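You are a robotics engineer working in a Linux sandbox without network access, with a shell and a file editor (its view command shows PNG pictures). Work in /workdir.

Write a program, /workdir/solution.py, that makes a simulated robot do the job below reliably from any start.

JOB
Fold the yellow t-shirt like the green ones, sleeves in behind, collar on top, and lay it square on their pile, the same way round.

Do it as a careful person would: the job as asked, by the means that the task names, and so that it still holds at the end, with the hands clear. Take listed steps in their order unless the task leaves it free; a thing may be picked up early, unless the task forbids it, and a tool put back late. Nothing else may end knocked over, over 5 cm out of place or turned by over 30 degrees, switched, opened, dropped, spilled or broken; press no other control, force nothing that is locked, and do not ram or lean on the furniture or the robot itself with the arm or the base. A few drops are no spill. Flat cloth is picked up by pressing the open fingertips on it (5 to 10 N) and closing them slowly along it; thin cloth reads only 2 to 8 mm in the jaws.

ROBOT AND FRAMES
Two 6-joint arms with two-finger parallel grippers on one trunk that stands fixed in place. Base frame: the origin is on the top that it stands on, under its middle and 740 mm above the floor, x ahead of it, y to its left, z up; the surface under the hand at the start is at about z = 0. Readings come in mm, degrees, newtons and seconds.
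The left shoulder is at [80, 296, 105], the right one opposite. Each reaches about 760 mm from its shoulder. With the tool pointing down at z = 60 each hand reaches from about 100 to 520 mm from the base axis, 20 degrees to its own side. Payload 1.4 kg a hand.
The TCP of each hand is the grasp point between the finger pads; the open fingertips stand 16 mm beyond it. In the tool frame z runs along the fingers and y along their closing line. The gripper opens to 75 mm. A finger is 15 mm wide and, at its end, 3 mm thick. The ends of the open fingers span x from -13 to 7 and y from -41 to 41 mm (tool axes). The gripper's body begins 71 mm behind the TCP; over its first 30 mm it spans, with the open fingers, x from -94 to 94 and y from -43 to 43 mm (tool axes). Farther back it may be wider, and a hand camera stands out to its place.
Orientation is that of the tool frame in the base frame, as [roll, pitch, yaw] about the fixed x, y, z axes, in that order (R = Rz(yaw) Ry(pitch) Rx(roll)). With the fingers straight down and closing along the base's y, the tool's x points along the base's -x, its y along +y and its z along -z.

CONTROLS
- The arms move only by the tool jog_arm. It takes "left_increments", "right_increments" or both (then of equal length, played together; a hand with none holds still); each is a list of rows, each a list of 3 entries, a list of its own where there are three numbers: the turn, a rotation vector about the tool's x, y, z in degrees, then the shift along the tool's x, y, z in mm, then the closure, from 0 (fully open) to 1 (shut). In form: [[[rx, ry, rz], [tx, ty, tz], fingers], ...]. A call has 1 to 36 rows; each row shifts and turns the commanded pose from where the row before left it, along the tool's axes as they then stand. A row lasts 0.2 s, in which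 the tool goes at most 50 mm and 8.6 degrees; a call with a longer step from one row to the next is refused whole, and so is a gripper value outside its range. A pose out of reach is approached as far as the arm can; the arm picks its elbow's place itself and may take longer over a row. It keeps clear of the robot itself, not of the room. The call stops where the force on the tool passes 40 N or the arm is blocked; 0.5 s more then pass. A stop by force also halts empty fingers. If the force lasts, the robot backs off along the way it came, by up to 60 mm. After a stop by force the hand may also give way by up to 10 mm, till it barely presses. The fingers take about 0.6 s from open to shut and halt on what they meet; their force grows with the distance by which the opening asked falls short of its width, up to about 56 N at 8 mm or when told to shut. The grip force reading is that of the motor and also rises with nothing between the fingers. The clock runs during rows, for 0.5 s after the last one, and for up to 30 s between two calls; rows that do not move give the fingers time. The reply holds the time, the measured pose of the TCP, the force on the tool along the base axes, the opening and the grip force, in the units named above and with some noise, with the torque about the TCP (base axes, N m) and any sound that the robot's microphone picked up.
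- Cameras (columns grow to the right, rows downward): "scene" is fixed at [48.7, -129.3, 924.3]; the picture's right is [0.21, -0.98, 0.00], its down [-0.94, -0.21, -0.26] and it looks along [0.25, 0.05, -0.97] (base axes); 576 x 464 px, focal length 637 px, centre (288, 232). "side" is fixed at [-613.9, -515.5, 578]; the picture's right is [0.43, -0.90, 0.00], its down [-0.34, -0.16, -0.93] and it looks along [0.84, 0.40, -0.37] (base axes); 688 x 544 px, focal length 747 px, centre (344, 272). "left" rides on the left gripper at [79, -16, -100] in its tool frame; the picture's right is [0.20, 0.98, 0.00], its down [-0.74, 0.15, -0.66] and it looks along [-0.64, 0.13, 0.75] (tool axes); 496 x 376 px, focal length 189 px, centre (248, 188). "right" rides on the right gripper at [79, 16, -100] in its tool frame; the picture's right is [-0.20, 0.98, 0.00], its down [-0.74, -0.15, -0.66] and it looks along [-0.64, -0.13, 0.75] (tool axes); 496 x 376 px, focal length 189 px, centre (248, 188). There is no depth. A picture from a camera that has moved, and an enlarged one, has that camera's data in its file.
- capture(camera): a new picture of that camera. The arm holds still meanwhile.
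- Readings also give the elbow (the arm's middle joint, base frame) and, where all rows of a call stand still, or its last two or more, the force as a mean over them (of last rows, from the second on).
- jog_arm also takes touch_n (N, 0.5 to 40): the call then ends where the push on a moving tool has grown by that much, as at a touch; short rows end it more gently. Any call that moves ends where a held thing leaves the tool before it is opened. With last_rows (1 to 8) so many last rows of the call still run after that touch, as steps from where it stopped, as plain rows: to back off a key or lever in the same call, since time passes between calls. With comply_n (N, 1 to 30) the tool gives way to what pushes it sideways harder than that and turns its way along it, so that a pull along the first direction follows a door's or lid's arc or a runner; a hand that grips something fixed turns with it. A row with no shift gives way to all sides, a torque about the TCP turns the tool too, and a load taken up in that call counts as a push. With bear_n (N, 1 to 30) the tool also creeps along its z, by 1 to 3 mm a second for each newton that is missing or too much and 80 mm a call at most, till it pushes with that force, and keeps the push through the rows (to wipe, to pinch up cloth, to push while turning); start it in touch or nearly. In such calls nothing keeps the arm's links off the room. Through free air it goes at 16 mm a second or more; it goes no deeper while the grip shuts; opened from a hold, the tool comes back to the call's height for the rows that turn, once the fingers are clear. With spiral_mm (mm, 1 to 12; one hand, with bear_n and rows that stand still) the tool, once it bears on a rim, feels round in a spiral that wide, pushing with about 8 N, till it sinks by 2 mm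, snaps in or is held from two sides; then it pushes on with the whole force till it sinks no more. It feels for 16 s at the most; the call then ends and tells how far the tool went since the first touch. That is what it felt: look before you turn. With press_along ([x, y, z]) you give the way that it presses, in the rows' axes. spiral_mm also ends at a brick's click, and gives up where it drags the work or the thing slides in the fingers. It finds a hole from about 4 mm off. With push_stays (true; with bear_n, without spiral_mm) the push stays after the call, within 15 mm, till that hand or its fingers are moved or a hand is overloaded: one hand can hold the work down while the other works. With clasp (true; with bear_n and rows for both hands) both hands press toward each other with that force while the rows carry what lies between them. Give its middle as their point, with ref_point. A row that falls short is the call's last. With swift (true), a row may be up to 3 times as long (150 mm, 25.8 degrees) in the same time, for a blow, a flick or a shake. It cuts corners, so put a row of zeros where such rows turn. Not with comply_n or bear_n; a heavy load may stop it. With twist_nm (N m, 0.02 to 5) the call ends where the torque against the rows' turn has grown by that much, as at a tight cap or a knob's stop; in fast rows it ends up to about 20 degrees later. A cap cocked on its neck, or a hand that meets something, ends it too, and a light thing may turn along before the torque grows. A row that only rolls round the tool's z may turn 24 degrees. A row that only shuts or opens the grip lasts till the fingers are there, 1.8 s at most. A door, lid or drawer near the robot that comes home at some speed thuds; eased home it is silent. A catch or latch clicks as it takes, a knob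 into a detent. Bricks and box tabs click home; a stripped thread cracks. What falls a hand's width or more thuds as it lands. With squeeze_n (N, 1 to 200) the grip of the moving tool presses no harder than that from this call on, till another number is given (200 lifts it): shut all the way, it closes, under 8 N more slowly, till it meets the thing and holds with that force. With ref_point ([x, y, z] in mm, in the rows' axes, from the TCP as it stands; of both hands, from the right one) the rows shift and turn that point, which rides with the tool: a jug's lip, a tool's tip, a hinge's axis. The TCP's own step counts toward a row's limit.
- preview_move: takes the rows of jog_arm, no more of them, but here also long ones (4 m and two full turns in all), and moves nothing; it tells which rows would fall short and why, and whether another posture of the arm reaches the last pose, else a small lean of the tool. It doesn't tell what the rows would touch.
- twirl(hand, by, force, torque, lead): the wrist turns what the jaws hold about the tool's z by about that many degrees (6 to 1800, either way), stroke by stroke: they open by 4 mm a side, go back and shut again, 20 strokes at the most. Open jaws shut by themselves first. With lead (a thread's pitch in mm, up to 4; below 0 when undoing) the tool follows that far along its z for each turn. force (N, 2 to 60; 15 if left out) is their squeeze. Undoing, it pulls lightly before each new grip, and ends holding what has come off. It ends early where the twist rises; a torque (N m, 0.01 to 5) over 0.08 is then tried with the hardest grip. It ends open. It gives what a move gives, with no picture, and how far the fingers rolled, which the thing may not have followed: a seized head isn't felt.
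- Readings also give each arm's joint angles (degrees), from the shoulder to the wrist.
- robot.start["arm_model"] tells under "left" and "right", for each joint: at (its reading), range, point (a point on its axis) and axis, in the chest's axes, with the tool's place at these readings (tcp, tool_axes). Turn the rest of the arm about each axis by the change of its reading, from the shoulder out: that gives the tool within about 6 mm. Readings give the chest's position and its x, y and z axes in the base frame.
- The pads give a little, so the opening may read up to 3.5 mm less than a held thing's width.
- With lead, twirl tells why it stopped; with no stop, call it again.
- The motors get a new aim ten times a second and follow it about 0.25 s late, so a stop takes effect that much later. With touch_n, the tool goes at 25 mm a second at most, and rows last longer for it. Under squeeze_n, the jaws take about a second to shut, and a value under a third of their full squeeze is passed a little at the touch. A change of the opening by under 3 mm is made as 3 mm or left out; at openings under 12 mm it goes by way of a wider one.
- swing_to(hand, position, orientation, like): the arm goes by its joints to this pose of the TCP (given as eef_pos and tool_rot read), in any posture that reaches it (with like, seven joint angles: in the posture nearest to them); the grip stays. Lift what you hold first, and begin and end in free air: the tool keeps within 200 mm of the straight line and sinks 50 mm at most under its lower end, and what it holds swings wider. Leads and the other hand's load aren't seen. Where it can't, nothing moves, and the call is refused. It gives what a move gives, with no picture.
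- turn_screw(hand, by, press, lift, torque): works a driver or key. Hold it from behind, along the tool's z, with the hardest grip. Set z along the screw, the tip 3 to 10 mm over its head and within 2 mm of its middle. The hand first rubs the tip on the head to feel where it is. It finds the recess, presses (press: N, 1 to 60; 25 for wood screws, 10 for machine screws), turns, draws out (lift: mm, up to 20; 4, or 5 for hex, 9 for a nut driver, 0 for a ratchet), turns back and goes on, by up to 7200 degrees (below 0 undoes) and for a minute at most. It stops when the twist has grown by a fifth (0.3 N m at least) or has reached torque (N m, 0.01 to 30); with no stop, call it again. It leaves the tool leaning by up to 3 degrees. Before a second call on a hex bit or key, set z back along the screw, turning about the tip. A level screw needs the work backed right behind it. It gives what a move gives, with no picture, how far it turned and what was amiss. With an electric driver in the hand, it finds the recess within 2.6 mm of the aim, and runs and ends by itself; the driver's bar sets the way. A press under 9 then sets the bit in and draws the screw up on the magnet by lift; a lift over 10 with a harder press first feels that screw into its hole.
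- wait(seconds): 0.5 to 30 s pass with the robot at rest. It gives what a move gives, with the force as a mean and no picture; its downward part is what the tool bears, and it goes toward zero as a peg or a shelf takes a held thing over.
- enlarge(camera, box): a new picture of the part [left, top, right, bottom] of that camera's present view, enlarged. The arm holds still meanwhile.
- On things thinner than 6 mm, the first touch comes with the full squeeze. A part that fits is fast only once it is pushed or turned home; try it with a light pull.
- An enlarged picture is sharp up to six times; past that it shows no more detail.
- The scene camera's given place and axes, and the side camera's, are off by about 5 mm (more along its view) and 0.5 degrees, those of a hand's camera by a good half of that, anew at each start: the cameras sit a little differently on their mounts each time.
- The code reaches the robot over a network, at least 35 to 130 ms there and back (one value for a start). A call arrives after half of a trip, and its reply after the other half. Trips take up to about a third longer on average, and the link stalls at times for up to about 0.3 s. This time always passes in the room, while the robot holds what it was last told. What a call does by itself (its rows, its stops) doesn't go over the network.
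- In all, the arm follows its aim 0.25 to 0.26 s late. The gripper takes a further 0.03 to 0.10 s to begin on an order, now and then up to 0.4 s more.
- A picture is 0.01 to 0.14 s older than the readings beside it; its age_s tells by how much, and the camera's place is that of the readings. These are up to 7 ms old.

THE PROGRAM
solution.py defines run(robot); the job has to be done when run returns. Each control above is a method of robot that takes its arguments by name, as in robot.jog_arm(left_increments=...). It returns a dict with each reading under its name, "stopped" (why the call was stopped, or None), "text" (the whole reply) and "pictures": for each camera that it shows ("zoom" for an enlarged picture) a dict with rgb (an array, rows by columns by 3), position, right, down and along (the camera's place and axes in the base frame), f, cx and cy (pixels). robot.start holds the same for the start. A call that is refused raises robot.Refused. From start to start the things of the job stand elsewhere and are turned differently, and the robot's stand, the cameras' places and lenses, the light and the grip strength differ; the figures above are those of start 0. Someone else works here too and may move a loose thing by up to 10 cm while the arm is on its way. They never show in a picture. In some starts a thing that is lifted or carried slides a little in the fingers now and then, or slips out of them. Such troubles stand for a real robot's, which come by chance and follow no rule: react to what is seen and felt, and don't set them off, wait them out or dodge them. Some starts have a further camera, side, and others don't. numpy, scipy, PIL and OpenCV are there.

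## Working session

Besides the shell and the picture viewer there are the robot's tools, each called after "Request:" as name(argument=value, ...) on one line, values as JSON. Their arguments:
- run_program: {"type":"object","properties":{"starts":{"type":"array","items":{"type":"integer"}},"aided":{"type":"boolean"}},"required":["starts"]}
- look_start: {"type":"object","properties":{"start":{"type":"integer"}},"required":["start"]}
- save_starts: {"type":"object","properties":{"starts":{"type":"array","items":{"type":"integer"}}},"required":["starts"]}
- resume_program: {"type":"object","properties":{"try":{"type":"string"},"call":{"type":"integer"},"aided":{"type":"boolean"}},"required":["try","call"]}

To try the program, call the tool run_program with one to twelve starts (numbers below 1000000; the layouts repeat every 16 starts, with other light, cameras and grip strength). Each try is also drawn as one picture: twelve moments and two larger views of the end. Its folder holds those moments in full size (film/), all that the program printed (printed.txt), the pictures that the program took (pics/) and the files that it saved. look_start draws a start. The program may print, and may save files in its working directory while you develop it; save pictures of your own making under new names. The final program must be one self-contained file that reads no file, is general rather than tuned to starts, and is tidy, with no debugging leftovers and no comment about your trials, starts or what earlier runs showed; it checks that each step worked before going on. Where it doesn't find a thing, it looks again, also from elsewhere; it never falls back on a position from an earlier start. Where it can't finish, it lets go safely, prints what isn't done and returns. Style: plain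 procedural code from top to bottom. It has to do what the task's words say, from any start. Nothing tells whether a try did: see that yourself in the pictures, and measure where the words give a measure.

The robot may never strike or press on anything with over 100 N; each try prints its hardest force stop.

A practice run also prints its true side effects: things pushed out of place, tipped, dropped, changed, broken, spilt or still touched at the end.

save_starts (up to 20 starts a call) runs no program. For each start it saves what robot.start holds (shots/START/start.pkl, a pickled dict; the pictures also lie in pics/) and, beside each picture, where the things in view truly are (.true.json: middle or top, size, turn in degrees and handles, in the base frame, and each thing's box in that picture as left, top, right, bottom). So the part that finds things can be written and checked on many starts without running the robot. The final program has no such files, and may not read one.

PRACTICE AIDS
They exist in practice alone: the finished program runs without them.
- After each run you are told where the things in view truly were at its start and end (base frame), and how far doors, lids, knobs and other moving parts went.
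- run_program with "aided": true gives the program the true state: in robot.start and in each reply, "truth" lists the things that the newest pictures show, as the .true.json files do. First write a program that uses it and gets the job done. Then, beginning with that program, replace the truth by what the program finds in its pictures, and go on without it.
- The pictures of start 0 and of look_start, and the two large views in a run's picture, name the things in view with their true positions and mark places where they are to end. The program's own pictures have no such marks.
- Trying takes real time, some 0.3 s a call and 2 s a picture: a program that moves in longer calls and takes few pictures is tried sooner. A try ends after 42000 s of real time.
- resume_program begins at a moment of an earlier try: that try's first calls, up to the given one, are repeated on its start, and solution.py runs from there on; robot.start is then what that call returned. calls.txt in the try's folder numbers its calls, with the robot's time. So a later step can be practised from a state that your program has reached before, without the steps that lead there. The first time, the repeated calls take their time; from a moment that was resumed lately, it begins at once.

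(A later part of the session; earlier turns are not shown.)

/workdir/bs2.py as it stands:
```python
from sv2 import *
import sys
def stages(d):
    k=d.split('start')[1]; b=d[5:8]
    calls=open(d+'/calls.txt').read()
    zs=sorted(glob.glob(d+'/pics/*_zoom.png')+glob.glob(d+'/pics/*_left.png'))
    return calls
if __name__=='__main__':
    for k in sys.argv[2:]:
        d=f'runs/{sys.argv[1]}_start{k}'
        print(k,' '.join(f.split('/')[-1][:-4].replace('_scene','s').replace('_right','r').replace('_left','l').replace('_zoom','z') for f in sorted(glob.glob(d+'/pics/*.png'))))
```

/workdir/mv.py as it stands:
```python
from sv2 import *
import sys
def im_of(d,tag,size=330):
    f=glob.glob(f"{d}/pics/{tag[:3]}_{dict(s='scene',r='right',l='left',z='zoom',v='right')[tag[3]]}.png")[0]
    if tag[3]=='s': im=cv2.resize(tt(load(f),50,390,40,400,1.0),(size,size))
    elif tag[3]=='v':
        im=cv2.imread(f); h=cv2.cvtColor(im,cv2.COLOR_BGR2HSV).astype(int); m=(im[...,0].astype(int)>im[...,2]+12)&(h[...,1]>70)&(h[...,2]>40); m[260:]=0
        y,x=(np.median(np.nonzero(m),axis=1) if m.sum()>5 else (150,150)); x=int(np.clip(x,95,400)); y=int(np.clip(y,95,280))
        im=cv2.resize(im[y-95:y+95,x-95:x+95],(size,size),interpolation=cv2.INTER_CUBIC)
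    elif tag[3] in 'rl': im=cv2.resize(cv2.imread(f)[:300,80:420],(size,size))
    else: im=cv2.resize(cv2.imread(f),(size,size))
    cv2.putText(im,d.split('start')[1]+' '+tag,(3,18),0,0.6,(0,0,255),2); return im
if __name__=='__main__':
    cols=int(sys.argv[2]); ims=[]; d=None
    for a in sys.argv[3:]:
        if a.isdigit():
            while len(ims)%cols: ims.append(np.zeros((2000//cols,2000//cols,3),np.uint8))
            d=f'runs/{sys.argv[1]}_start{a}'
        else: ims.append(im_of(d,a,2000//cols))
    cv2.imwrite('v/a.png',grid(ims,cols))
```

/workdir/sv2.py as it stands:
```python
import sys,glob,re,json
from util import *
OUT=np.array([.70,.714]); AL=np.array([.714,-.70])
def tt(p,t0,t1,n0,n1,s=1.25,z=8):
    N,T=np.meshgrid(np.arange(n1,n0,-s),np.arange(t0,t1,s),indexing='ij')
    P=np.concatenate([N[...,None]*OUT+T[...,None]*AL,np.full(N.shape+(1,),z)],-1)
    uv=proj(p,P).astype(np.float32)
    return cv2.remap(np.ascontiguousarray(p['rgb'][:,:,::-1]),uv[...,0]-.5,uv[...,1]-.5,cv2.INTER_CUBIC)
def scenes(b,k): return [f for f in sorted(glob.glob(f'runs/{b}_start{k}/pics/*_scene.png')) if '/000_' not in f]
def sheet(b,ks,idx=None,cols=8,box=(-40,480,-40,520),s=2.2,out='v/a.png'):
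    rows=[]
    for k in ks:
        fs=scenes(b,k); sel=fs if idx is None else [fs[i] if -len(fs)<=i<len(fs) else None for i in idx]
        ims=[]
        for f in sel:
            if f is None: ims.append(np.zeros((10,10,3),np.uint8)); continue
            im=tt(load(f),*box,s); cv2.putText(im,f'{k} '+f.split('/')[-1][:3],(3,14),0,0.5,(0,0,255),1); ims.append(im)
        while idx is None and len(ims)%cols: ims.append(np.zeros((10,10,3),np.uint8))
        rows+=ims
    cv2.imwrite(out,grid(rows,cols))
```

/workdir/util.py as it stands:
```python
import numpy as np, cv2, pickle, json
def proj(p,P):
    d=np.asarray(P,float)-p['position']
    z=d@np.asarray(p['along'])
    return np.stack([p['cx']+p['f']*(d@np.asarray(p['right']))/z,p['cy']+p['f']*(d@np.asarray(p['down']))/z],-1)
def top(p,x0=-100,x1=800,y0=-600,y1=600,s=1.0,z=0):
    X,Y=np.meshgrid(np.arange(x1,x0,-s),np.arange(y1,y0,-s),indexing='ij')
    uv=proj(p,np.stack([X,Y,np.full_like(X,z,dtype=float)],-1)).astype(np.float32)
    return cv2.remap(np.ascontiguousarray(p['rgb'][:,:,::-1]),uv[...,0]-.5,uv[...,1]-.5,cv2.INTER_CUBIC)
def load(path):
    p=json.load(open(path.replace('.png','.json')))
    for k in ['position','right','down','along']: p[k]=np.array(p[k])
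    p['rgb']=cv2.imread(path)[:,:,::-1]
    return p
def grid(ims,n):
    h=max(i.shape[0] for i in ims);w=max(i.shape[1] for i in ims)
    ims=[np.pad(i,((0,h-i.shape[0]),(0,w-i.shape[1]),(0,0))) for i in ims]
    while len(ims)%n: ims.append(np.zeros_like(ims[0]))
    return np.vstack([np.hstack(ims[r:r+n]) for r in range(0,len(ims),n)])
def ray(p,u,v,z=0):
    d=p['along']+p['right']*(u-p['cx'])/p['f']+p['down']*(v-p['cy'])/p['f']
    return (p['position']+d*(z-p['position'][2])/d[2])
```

View /workdir/v/a.png

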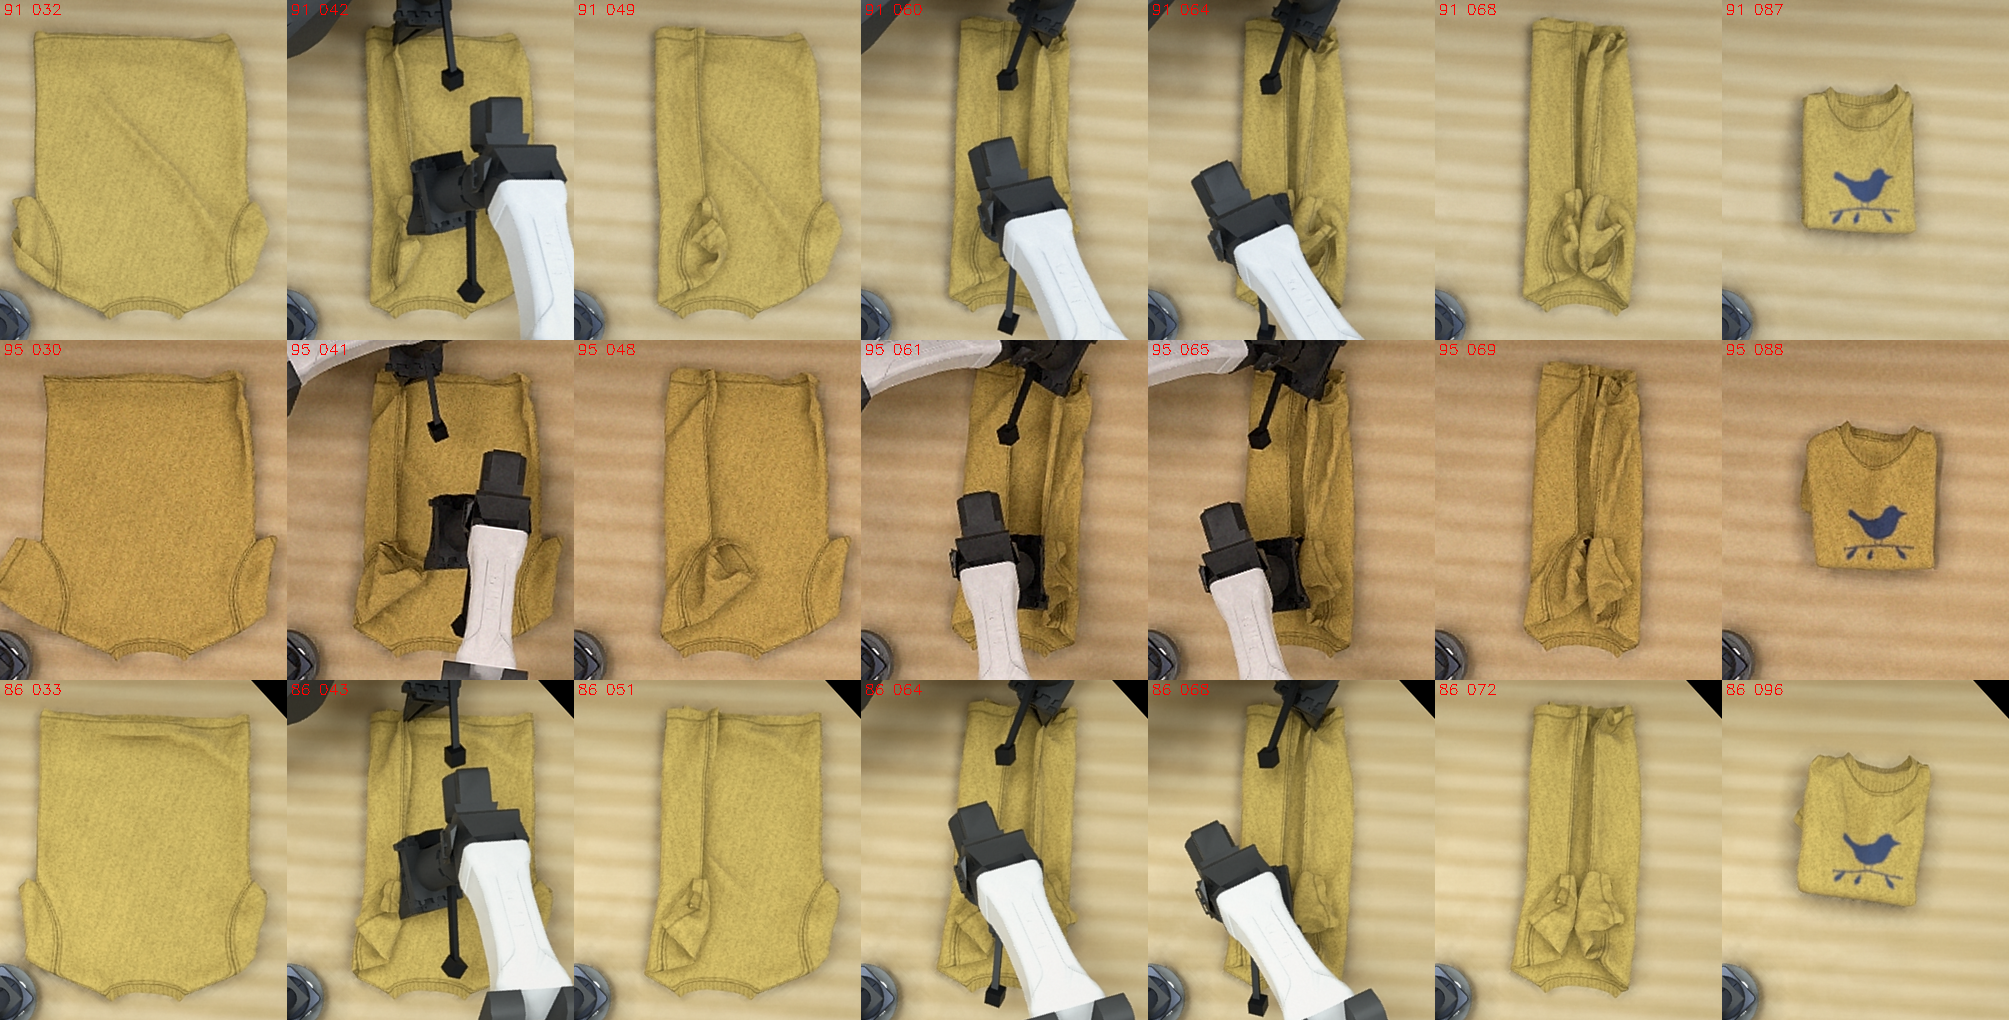

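```bash
cd /workdir && python - <<'E'
from sv2 import *
ims=[]
for k,tags in ((83,'082 097 116 129 141 146 210'),(83,'217 222 241 244 255 260 261')):
    for t in tags.split():
        im=tt(load(f'runs/036_start{k}/pics/{t}_scene.png'),0,430,-30,480,1.5); cv2.putText(im,f'{k} {t}',(3,14),0,0.5,(0,0,255),1); ims.append(im)
cv2.imwrite('v/a.png',grid(ims,7))
E
grep -n -E "STRIP 171" -A32 runs/036_start83/log.txt | grep -v truth | cut -c1-200 | sed 's/array//g; s/np.float64//g'
```

```text
68:STRIP 171.0 -1.0 [67, 69, 69, 68, 72, 72, 74, 76, 78, 79, 79, 80, 79, 81, 84, 85, 88, 94, 99, 79] 14.0
69:STRIP 171.0 1.0 [84, 86, 87, 86, 87, 85, 86, 85, 88, 89, 89, 89, 87, 85, 86, 84, 85, 86, 84, 81] 4.0
70-  hover 174.8 l [114,-34,32,-1,-1,14] e[-3,4,10] gap 37.8
71-  edge left 2.5 [115. -42.  11.]
72-  pinch 178.2 l [130,-41,9,1,-1,14] e[-7,-2,18] gap 0.0
73-  hover 180.6 l [118,-35,25,-2,-1,14] e[-1,3,3] gap 43.7
74-  edge left 5.5 [119. -39.  11.]
75-  pinch 184.0 l [134,-38,9,1,-1,14] e[-7,0,19] gap 0.0
77-BOX 188.8 [313.  22.] 41 [423. 171.] 0.98 11
78-  hover 192.5 l [117,-28,32,-1,-1,14] e[-1,6,10] gap 39.0
79-  edge left 3.5 [118. -36.  10.]
80-  pinch 195.9 l [132,-36,9,1,-1,15] e[-6,0,19] gap 2.0
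81-  hover 199.9 r [200,-175,28,-2,0,47] e[-8,-9,6] gap 37.8
82-  edge right 4.5 [ 213. -164.    5.]
83-  pinch 203.3 r [212,-147,3,1,0,48] e[3,-1,12] gap 3.1
84-  lifted 205.9 l [133,-44,205,17,1,-15] e[6,-3,5] gap 2.0 r [210,-155,190,26,24,75] e[2,-1,-10] gap 3.1
86-HALF 205.9 346 3 [-287.   12.] [([ 370., -101.]), ([394.,  81.])] [([367., -74.]), ([383.,  57.])] [((15.074412577009765), (71.42478831431922)), ((
87-  half 210.0 l [355,146,44,18,-8,-6] e[1,-1,8] gap 1.6 r [435,36,41,8,25,110] e[-5,-5,5] gap 3.1
89-BOX 215.0 [326.  46.] 39 [213. 213.] 0.93 13
90-BAD FOLD 215.0
92-LOOK 215.0 area 42 print 320 []
93-  hover 218.7 r [444,16,38,19,1,0] e[-2,-5,9] gap 35.1
94-  pinch 222.1 r [448,29,7,23,1,0] e[13,6,23] gap 2.7
96-  drawn 228.1 432
97-  hover 230.8 l [184,147,28,-2,-1,-59] e[-12,7,8] gap 37.8
98-  pinch 234.7 l [200,129,1,1,-2,-60] e[0,-3,12] gap 2.7
99-  widen 407 395
101-LOOK 246.3 area 74 print 10 ['drawn', 'ends']
```

View /workdir/v/a.png

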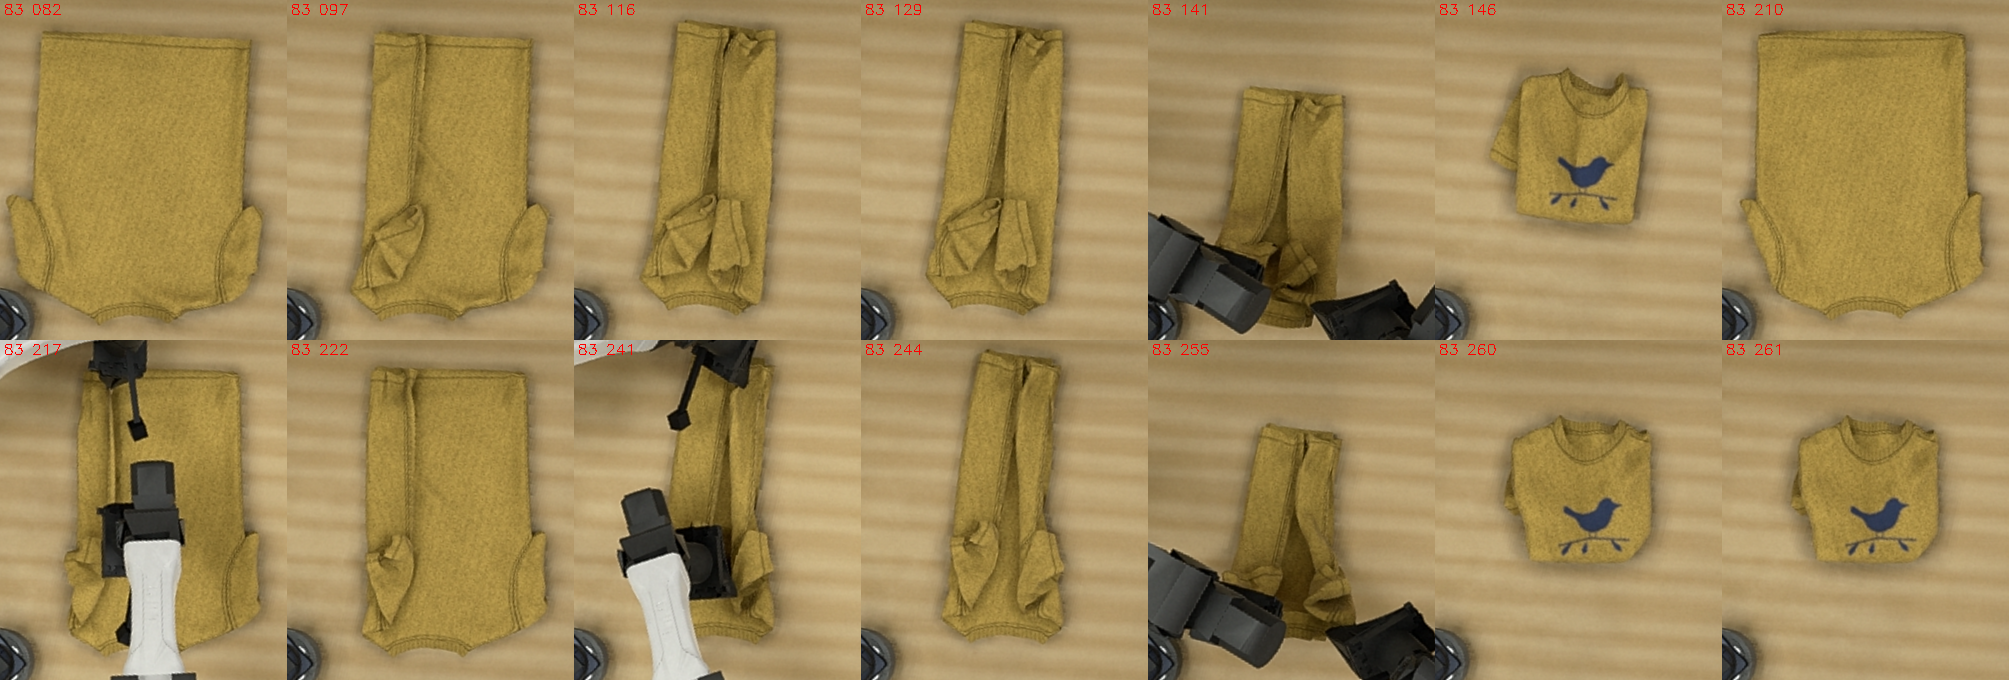

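```bash
cd /workdir && python mv.py 036 5 83 119l 125l 132l 138r 247l 91 071l 077r 95 072l 078r 86 075l 078l 084r 086r
```

```text
(no output)
```

View /workdir/v/a.png

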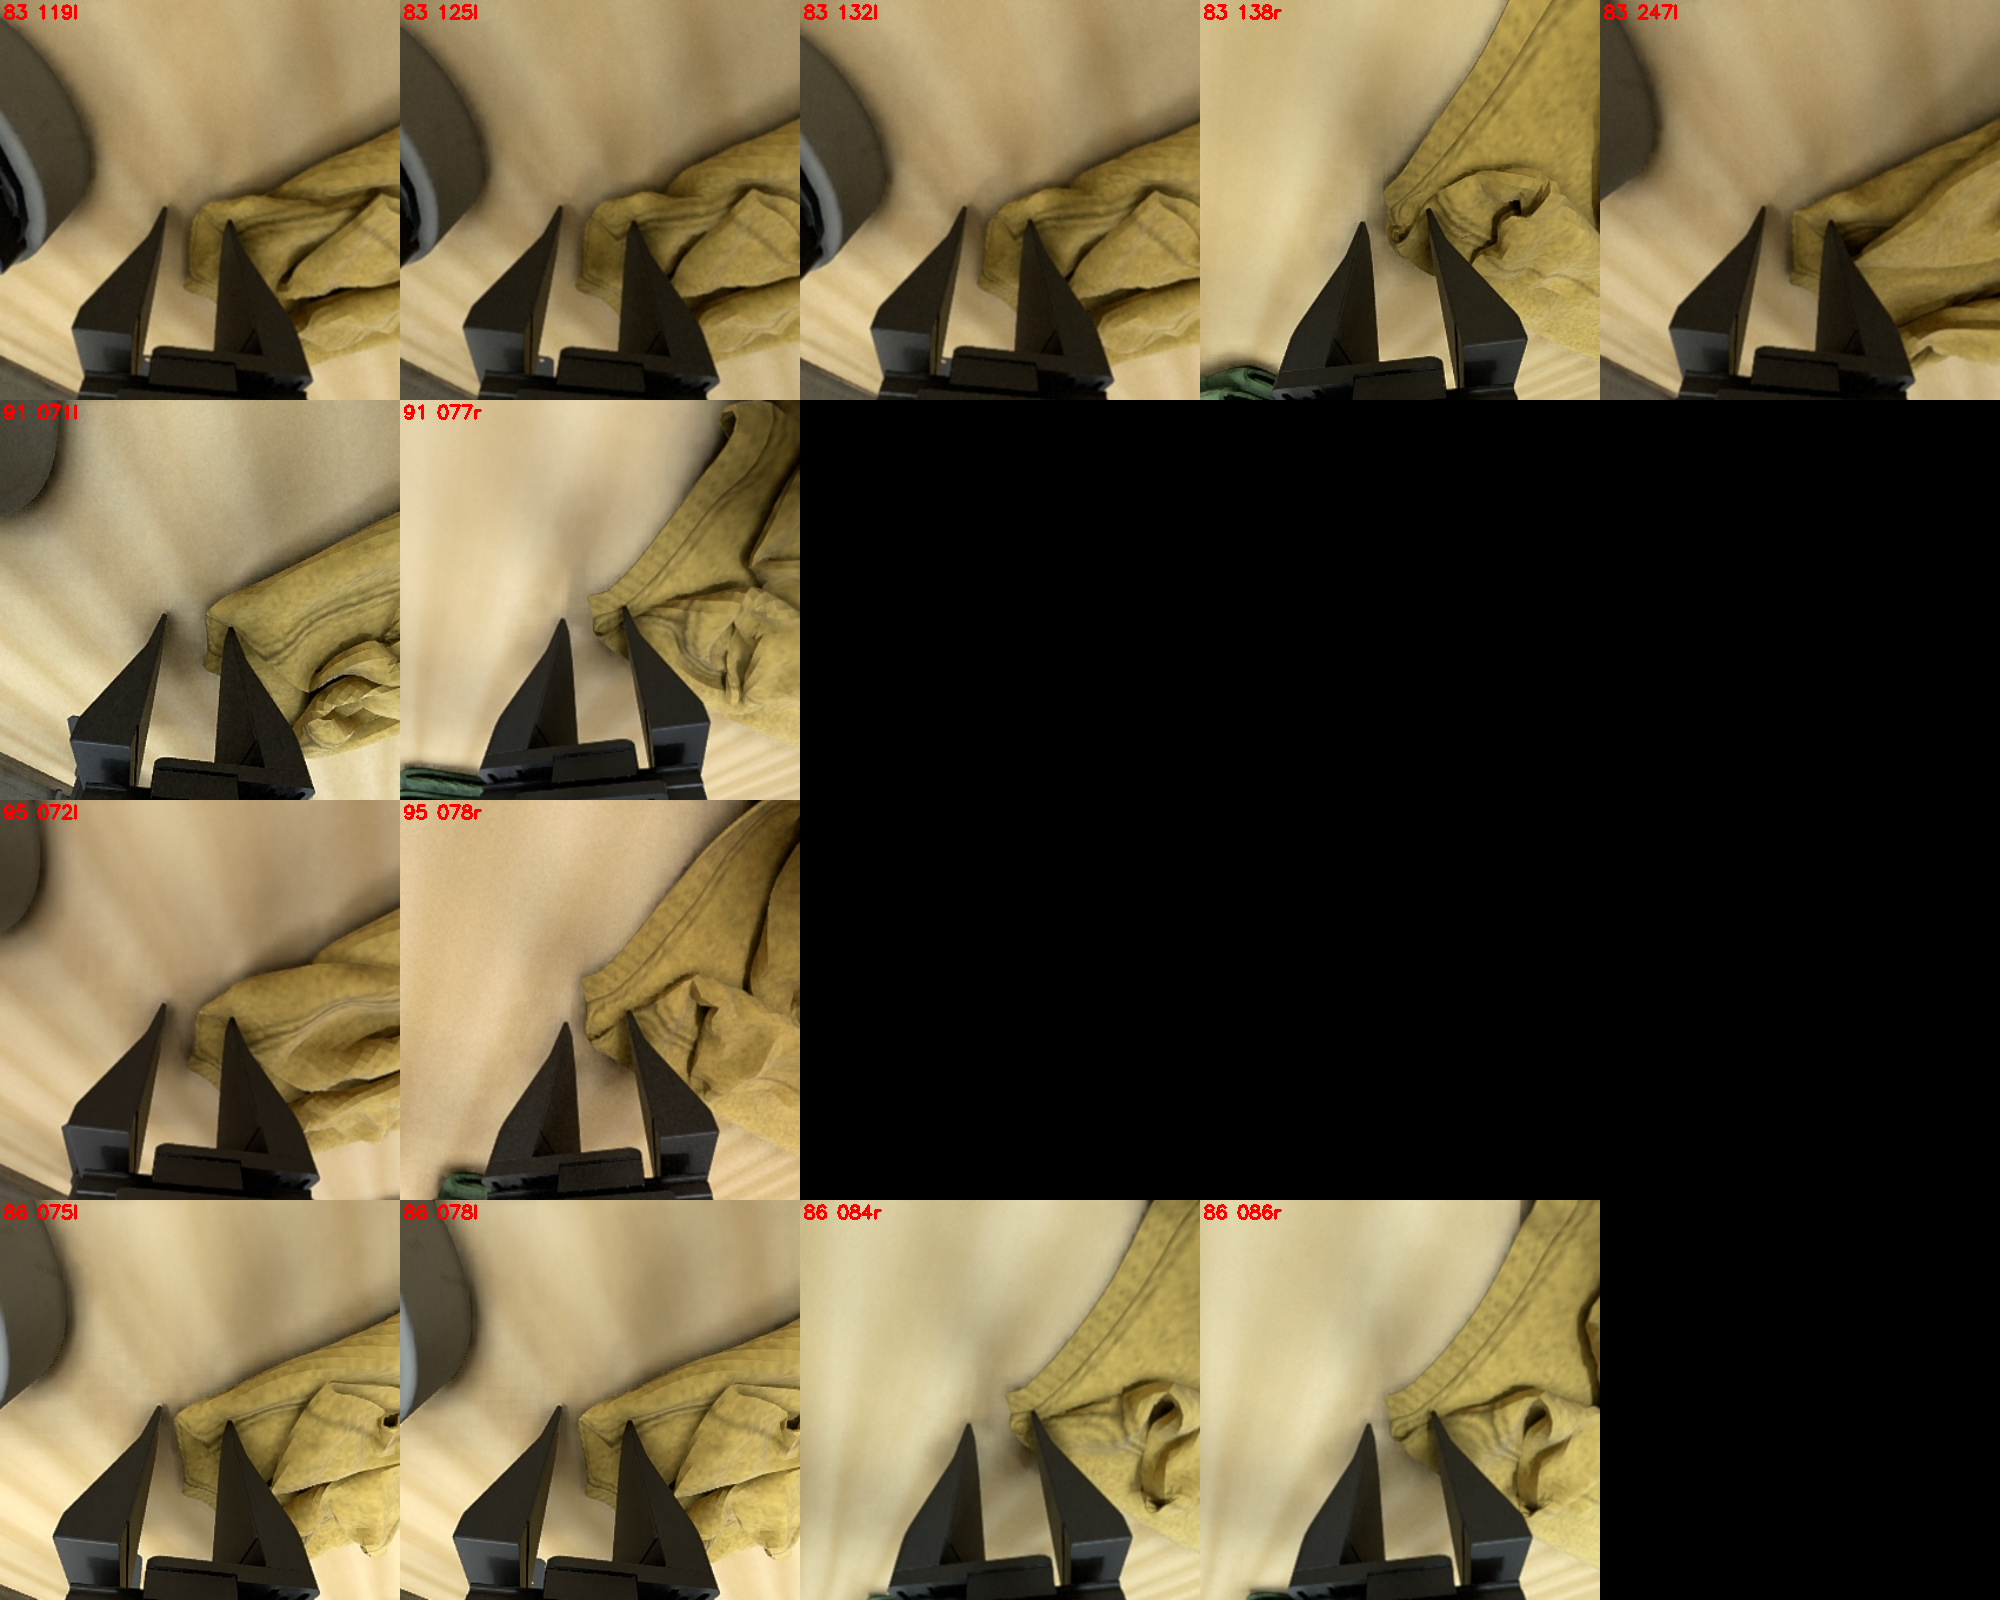

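```bash
cd /workdir && for d in runs/036_start* runs/033_start* runs/034_start*; do [ -f $d/log.txt ] && grep -q lifted $d/log.txt && echo $d $(grep -E "lifted" $d/log.txt | head -1| grep -o "gap [0-9.]*" | tr '\n' ' ') $(grep HALF $d/log.txt | head -1 | sed 's/array//g; s/np.float64//g' | cut -d' ' -f5- | cut -c1-80) $(grep -A6 HALF $d/log.txt | grep BOX | head -1); done; python - <<'E'
from sv2 import *
ims=[]
for k in (80,81,86,91,95):
    fs=scenes('036',k); t={80:None}
    print(k,[f.split('/')[-1][:3] for f in fs][:18])
E
```

```text
runs/036_start80 gap 2.0 gap 1.6 [-297. 1.] [([395., -93.]), ([408., 83.])] [([390., -67.]), ([401., 60.])] BOX 118.8 [315. 31.] 39 [210. 185.] 1.0 7
runs/036_start81 gap 2.3 gap 2.0 [-291. 5.] [([384., -87.]), ([405., 73.])] [([381., -62.]), ([393., 48.])] BOX 152.1 [316. 25.] 42 [208. 194.] 0.99 9
runs/036_start83 gap 2.0 gap 3.1 [-287. 12.] [([ 370., -101.]), ([394., 81.])] [([367., -74.]), ([383., 57.]) BOX 215.0 [326. 46.] 39 [213. 213.] 0.93 13
runs/036_start86 gap 3.2 gap 2.4 [-300. 7.] [([383., -97.]), ([411., 78.])] [([383., -76.]), ([390., 46.])] BOX 132.1 [325. 39.] 40 [209. 183.] 0.99 11
runs/036_start91 gap 1.4 gap 1.7 [-298. -3.] [([389., -84.]), ([410., 72.])] [([387., -58.]), ([400., 47.])] BOX 121.1 [319. 28.] 45 [208. 168.] 1.0 11
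runs/036_start95 gap 2.0 gap 3.6 [-289. 4.] [([385., -90.]), ([402., 81.])] [([383., -64.]), ([389., 57.])] BOX 129.5 [332. 18.] 47 [209. 195.] 0.97 11
80 ['002', '009', '020', '031', '039', '041', '043', '047', '058', '060', '062', '065', '078', '084', '103', '126', '134', '142']
81 ['002', '009', '019', '030', '051', '070', '072', '075', '088', '090', '092', '096', '109', '115', '159', '164', '177']
86 ['002', '009', '022', '033', '043', '045', '047', '051', '064', '066', '068', '072', '090', '096', '141', '175', '181', '192']
91 ['002', '009', '021', '032', '042', '044', '046', '049', '060', '062', '064', '068', '081', '087', '125']
95 ['002', '009', '019', '030', '041', '043', '045', '048', '061', '063', '065', '069', '082', '088', '118', '124', '142', '153']
```

```bash
cd /workdir && python - <<'E'
from sv2 import *
ims=[]
for k,tags in ((80,'065 078 084'),(81,'096 109 115'),(95,'069 082 088'),(86,'072 090 096')):
    for t in tags.split():
        im=tt(load(f'runs/036_start{k}/pics/{t}_scene.png'),70,370,-20,460,0.9); cv2.putText(im,f'{k} {t}',(3,14),0,0.5,(0,0,255),1); ims.append(im)
cv2.imwrite('v/a.png',grid(ims,6))
E
```

```text
(no output)
```

View /workdir/v/a.png

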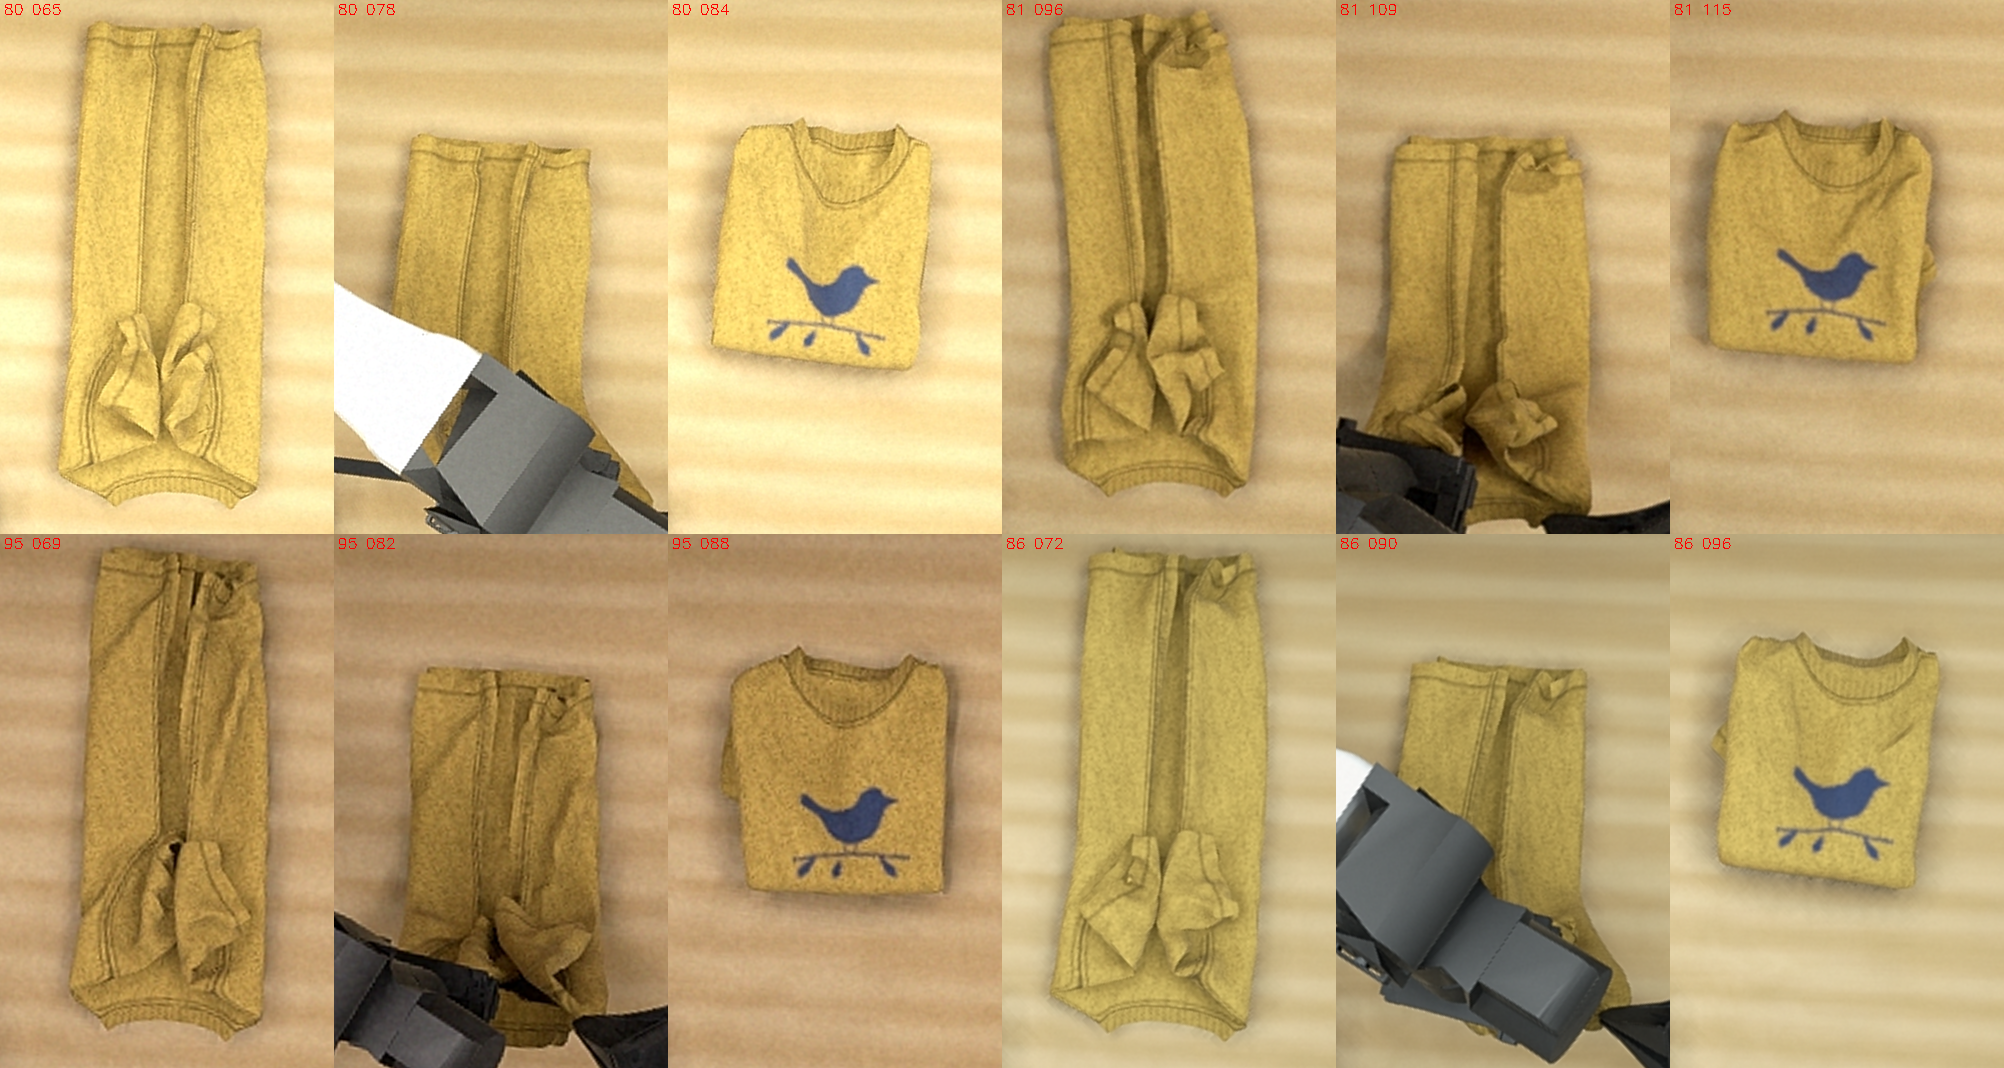

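```bash
cd /workdir && grep -E "hung|laid|green|FINAL|PILE|STOP" runs/036_start{80,91,81,86}/log.txt | cut -c9-230; python bs2.py 036 80 | cut -c200-; python mv.py 036 4 80 109z 111l 110r 117v 91 132z 134l 133r 140v 2>&1 | tail -1
```

```text
_start80/log.txt:   green [449.0, -400.0, 31.0] 29.0 0
_start80/log.txt:   green [455.0, -392.0, 10.0] 27.0 0
_start80/log.txt:PILE 123.2 [ 458.5 -384.4   26.9    1.1   -0.8   16.3] 1.9 True
_start80/log.txt:PILE 126.8 [ 457.  -399.3   27.3   -1.5   -0.5   16.4] 1.8 True
_start80/log.txt:  hung 151.0 l [342,-397,248,93,9,-1] e[8,3,8] gap 4.7 r [383,-500,236,38,51,-54] e[-2,5,-3] gap 5.1
_start80/log.txt:  laid 154.9 l [495,-321,83,80,-7,-76] e[2,-2,13] gap 4.3 r [543,-422,83,16,18,-50] e[-5,4,13] gap 5.1
_start80/log.txt:   green [446.0, -380.0, 31.0] 38.0 0
_start80/log.txt:   green [455.0, -386.0, 10.0] 29.0 0
_start80/log.txt:FINAL [14.  4.] 11 [216. 195.]
_start80/log.txt:FINAL [14.  4.] 11 [216. 195.]
_start80/log.txt:STOP None ['row 2 (row 2: the arm would meet the other arm; short by 13.0 mm and 1.0 degrees)', 'row 2 (row 2: the arm would meet the other arm; short by 10.0 mm and 1.0 degrees)'] [([340.0, 233.0, 41.0], 
_start80/log.txt:STOP None ['row 1 (row 1: the arm would meet the other arm; short by 42.0 mm and 1.0 degrees)'] [([334.0, 238.0, 98.0], [-0.3, -1.0, -2.9]), ([261.0, 74.0, 44.0], [2.4, 3.9, -3.5])]
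_start80/log.txt:STOP None ['row 1 (row 1: the arm would meet the other arm; short by 34.0 mm and 4.0 degrees)'] [([334.0, 238.0, 98.0], [0.7, -1.2, 0.2])]
_start91/log.txt:   green [469.0, -441.0, 31.0] 58.0 0
_start91/log.txt:   green [468.0, -425.0, 10.0] 55.0 0
_start91/log.txt:PILE 125.5 [ 488.1 -437.5   60.3    1.4   -2.9   16.4] 2.5 True
_start91/log.txt:PILE 130.3 [ 470.9 -441.5   60.5    0.9    0.4   17.8] 1.7 True
_start91/log.txt:PILE 133.1 [ 471.8 -434.7   60.5    1.8    0.3   18.2] 1.7 True
_start91/log.txt:   green [477.0, -345.0, 31.0] 50.0 0
_start91/log.txt:   green [476.0, -345.0, 10.0] 52.0 0
_start91/log.txt:PILE 147.6 [ 498.4 -336.6   52.9    1.7   -2.7    8. ] 1.5 True
_start91/log.txt:PILE 150.1 [ 477.6 -341.6   53.5    1.1    0.2   13.4] 1.7 True
_start91/log.txt:  hung 173.7 l [372,-390,237,95,9,-4] e[2,7,-4] gap 3.8 r [455,-468,239,39,51,-57] e[-4,0,-2] gap 4.3
_start91/log.txt:  laid 177.8 l [477,-249,55,59,9,-83] e[0,-4,-15] gap 3.8 r [560,-323,59,13,17,-65] e[-6,1,-11] gap 4.3
_start91/log.txt:   green [477.0, -342.0, 31.0] 51.0 0
_start91/log.txt:FINAL [-7. -1.] 4 [210. 175.]
_start91/log.txt:FINAL [-7. -1.] 4 [210. 175.]
_start91/log.txt:   green [471.0, -428.0, 31.0] 56.0 0
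_start91/log.txt:FINAL [-7.  0.] 1 [211. 174.]
_start81/log.txt:   green [397.0, -492.0, 31.0] 66.0 0
_start81/log.txt:   green [397.0, -480.0, 10.0] 63.0 0
_start81/log.txt:PILE 156.6 [ 433.2 -490.1   67.3   -0.2   -6.3    7.4] 1.5 False
_start81/log.txt:PILE 161.5 [ 396.8 -504.7   68.    -2.7    0.7   15. ] 1.8 True
_start81/log.txt:PILE 164.5 [ 407.6 -489.3   67.4   -0.2   -1.1   16.9] 2.2 True
_start81/log.txt:   green [390.0, -370.0, 31.0] 63.0 0
_start81/log.txt:   green [388.0, -377.0, 10.0] 61.0 0
_start81/log.txt:PILE 182.2 [ 410.1 -403.8   65.6   -5.9   -4.3    3.6] 2.6 True
_start81/log.txt:PILE 186.8 [ 396.4 -374.8   64.7   -0.9   -1.7   12.7] 3.3 True
_start81/log.txt:STOP stopped in row 3 (left hand): the force on the tool passed its limit at 40 N (the readings are from after the stop); the commanded pose is now the measured one [] [([314.0, 113.0, 10.0], [0.1, 0.3, 1.
_start81/log.txt:  hung 240.5 l [286,-446,244,110,-3,18] e[-1,5,16] gap 3.6 r [378,-480,224,39,52,-53] e[-9,9,-4] gap 6.6
_start81/log.txt:  laid 246.0 l [354,-308,69,57,27,-97] e[-12,-13,-1] gap 3.6 r [458,-337,79,-2,18,-81] e[-11,7,9] gap 6.6
_start81/log.txt:   green [383.0, -356.0, 31.0] 59.0 0
_start81/log.txt:   green [387.0, -373.0, 10.0] 61.0 0
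_start81/log.txt:FINAL [14. -4.] 0 [211. 191.]
_start81/log.txt:FINAL [14. -4.] 0 [211. 191.]
_start81/log.txt:   green [419.0, -492.0, 31.0] 65.0 0
_start81/log.txt:   green [417.0, -486.0, 10.0] 64.0 0
_start81/log.txt:   green [404.0, -485.0, 31.0] 61.0 0
_start81/log.txt:   green [413.0, -485.0, 10.0] 64.0 0
_start81/log.txt:FINAL [14. -4.] -4 [217. 183.]
_start86/log.txt:   green [525.0, -378.0, 31.0] 79.0 0
_start86/log.txt:   green [524.0, -370.0, 10.0] 76.0 0
_start86/log.txt:PILE 136.3 [ 513.9 -398.3   81.6   -1.8    3.8    6.2] 1.8 True
_start86/log.txt:PILE 140.7 [ 548.4 -381.7   80.2   -0.5   -1.5  -14.5] 2.5 True
_start86/log.txt:   green [491.0, -276.0, 31.0] 79.0 0
_start86/log.txt:   green [496.0, -292.0, 10.0] 79.0 0
_start86/log.txt:PILE 156.6 [ 494.5 -280.4   81.6   -0.9    1.1   -2.7] 1.5 True
_start86/log.txt:PILE 159.4 [ 501.9 -287.3   81.8   -1.9   -0.    -6.2] 1.5 True
_start86/log.txt:STOP None ['row 14 (row 14: the arm is stretched; short by 4.0 mm and 1.0 degrees)'] [([440.0, -383.0, 248.0], [-5.0, 7.8, 0.2]), ([537.0, -400.0, 228.0], [-9.9, 9.3, -9.0])]
_start86/log.txt:   green [477.0, -234.0, 31.0] 73.0 0
_start86/log.txt:   green [483.0, -269.0, 10.0] 76.0 0
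_start86/log.txt:FINAL [-75.   3.] -24 [140. 178.]
_start86/log.txt:FINAL [-75.   3.] -24 [140. 178.]
_start86/log.txt:   green [567.0, -327.0, 35.0] 76.0 6
_start86/log.txt:   green [541.0, -400.0, 10.0] 69.0 0
_start86/log.txt:   green [575.0, -278.0, 28.0] 18.0 8
_start86/log.txt:STOP None ['row 4 (row 4: the arm would meet the other arm; short by 12.0 mm and 1.0 degrees)', 'row 4 (row 4: the arm would meet the other arm; short by 12.0 mm and 2.0 degrees)'] [([349.0, 142.0, 100.0],
4s 142s 153s 158s 171s 179s 189s 200s 209s 231s 236s 243s 255s
IndexError: list index out of range
```

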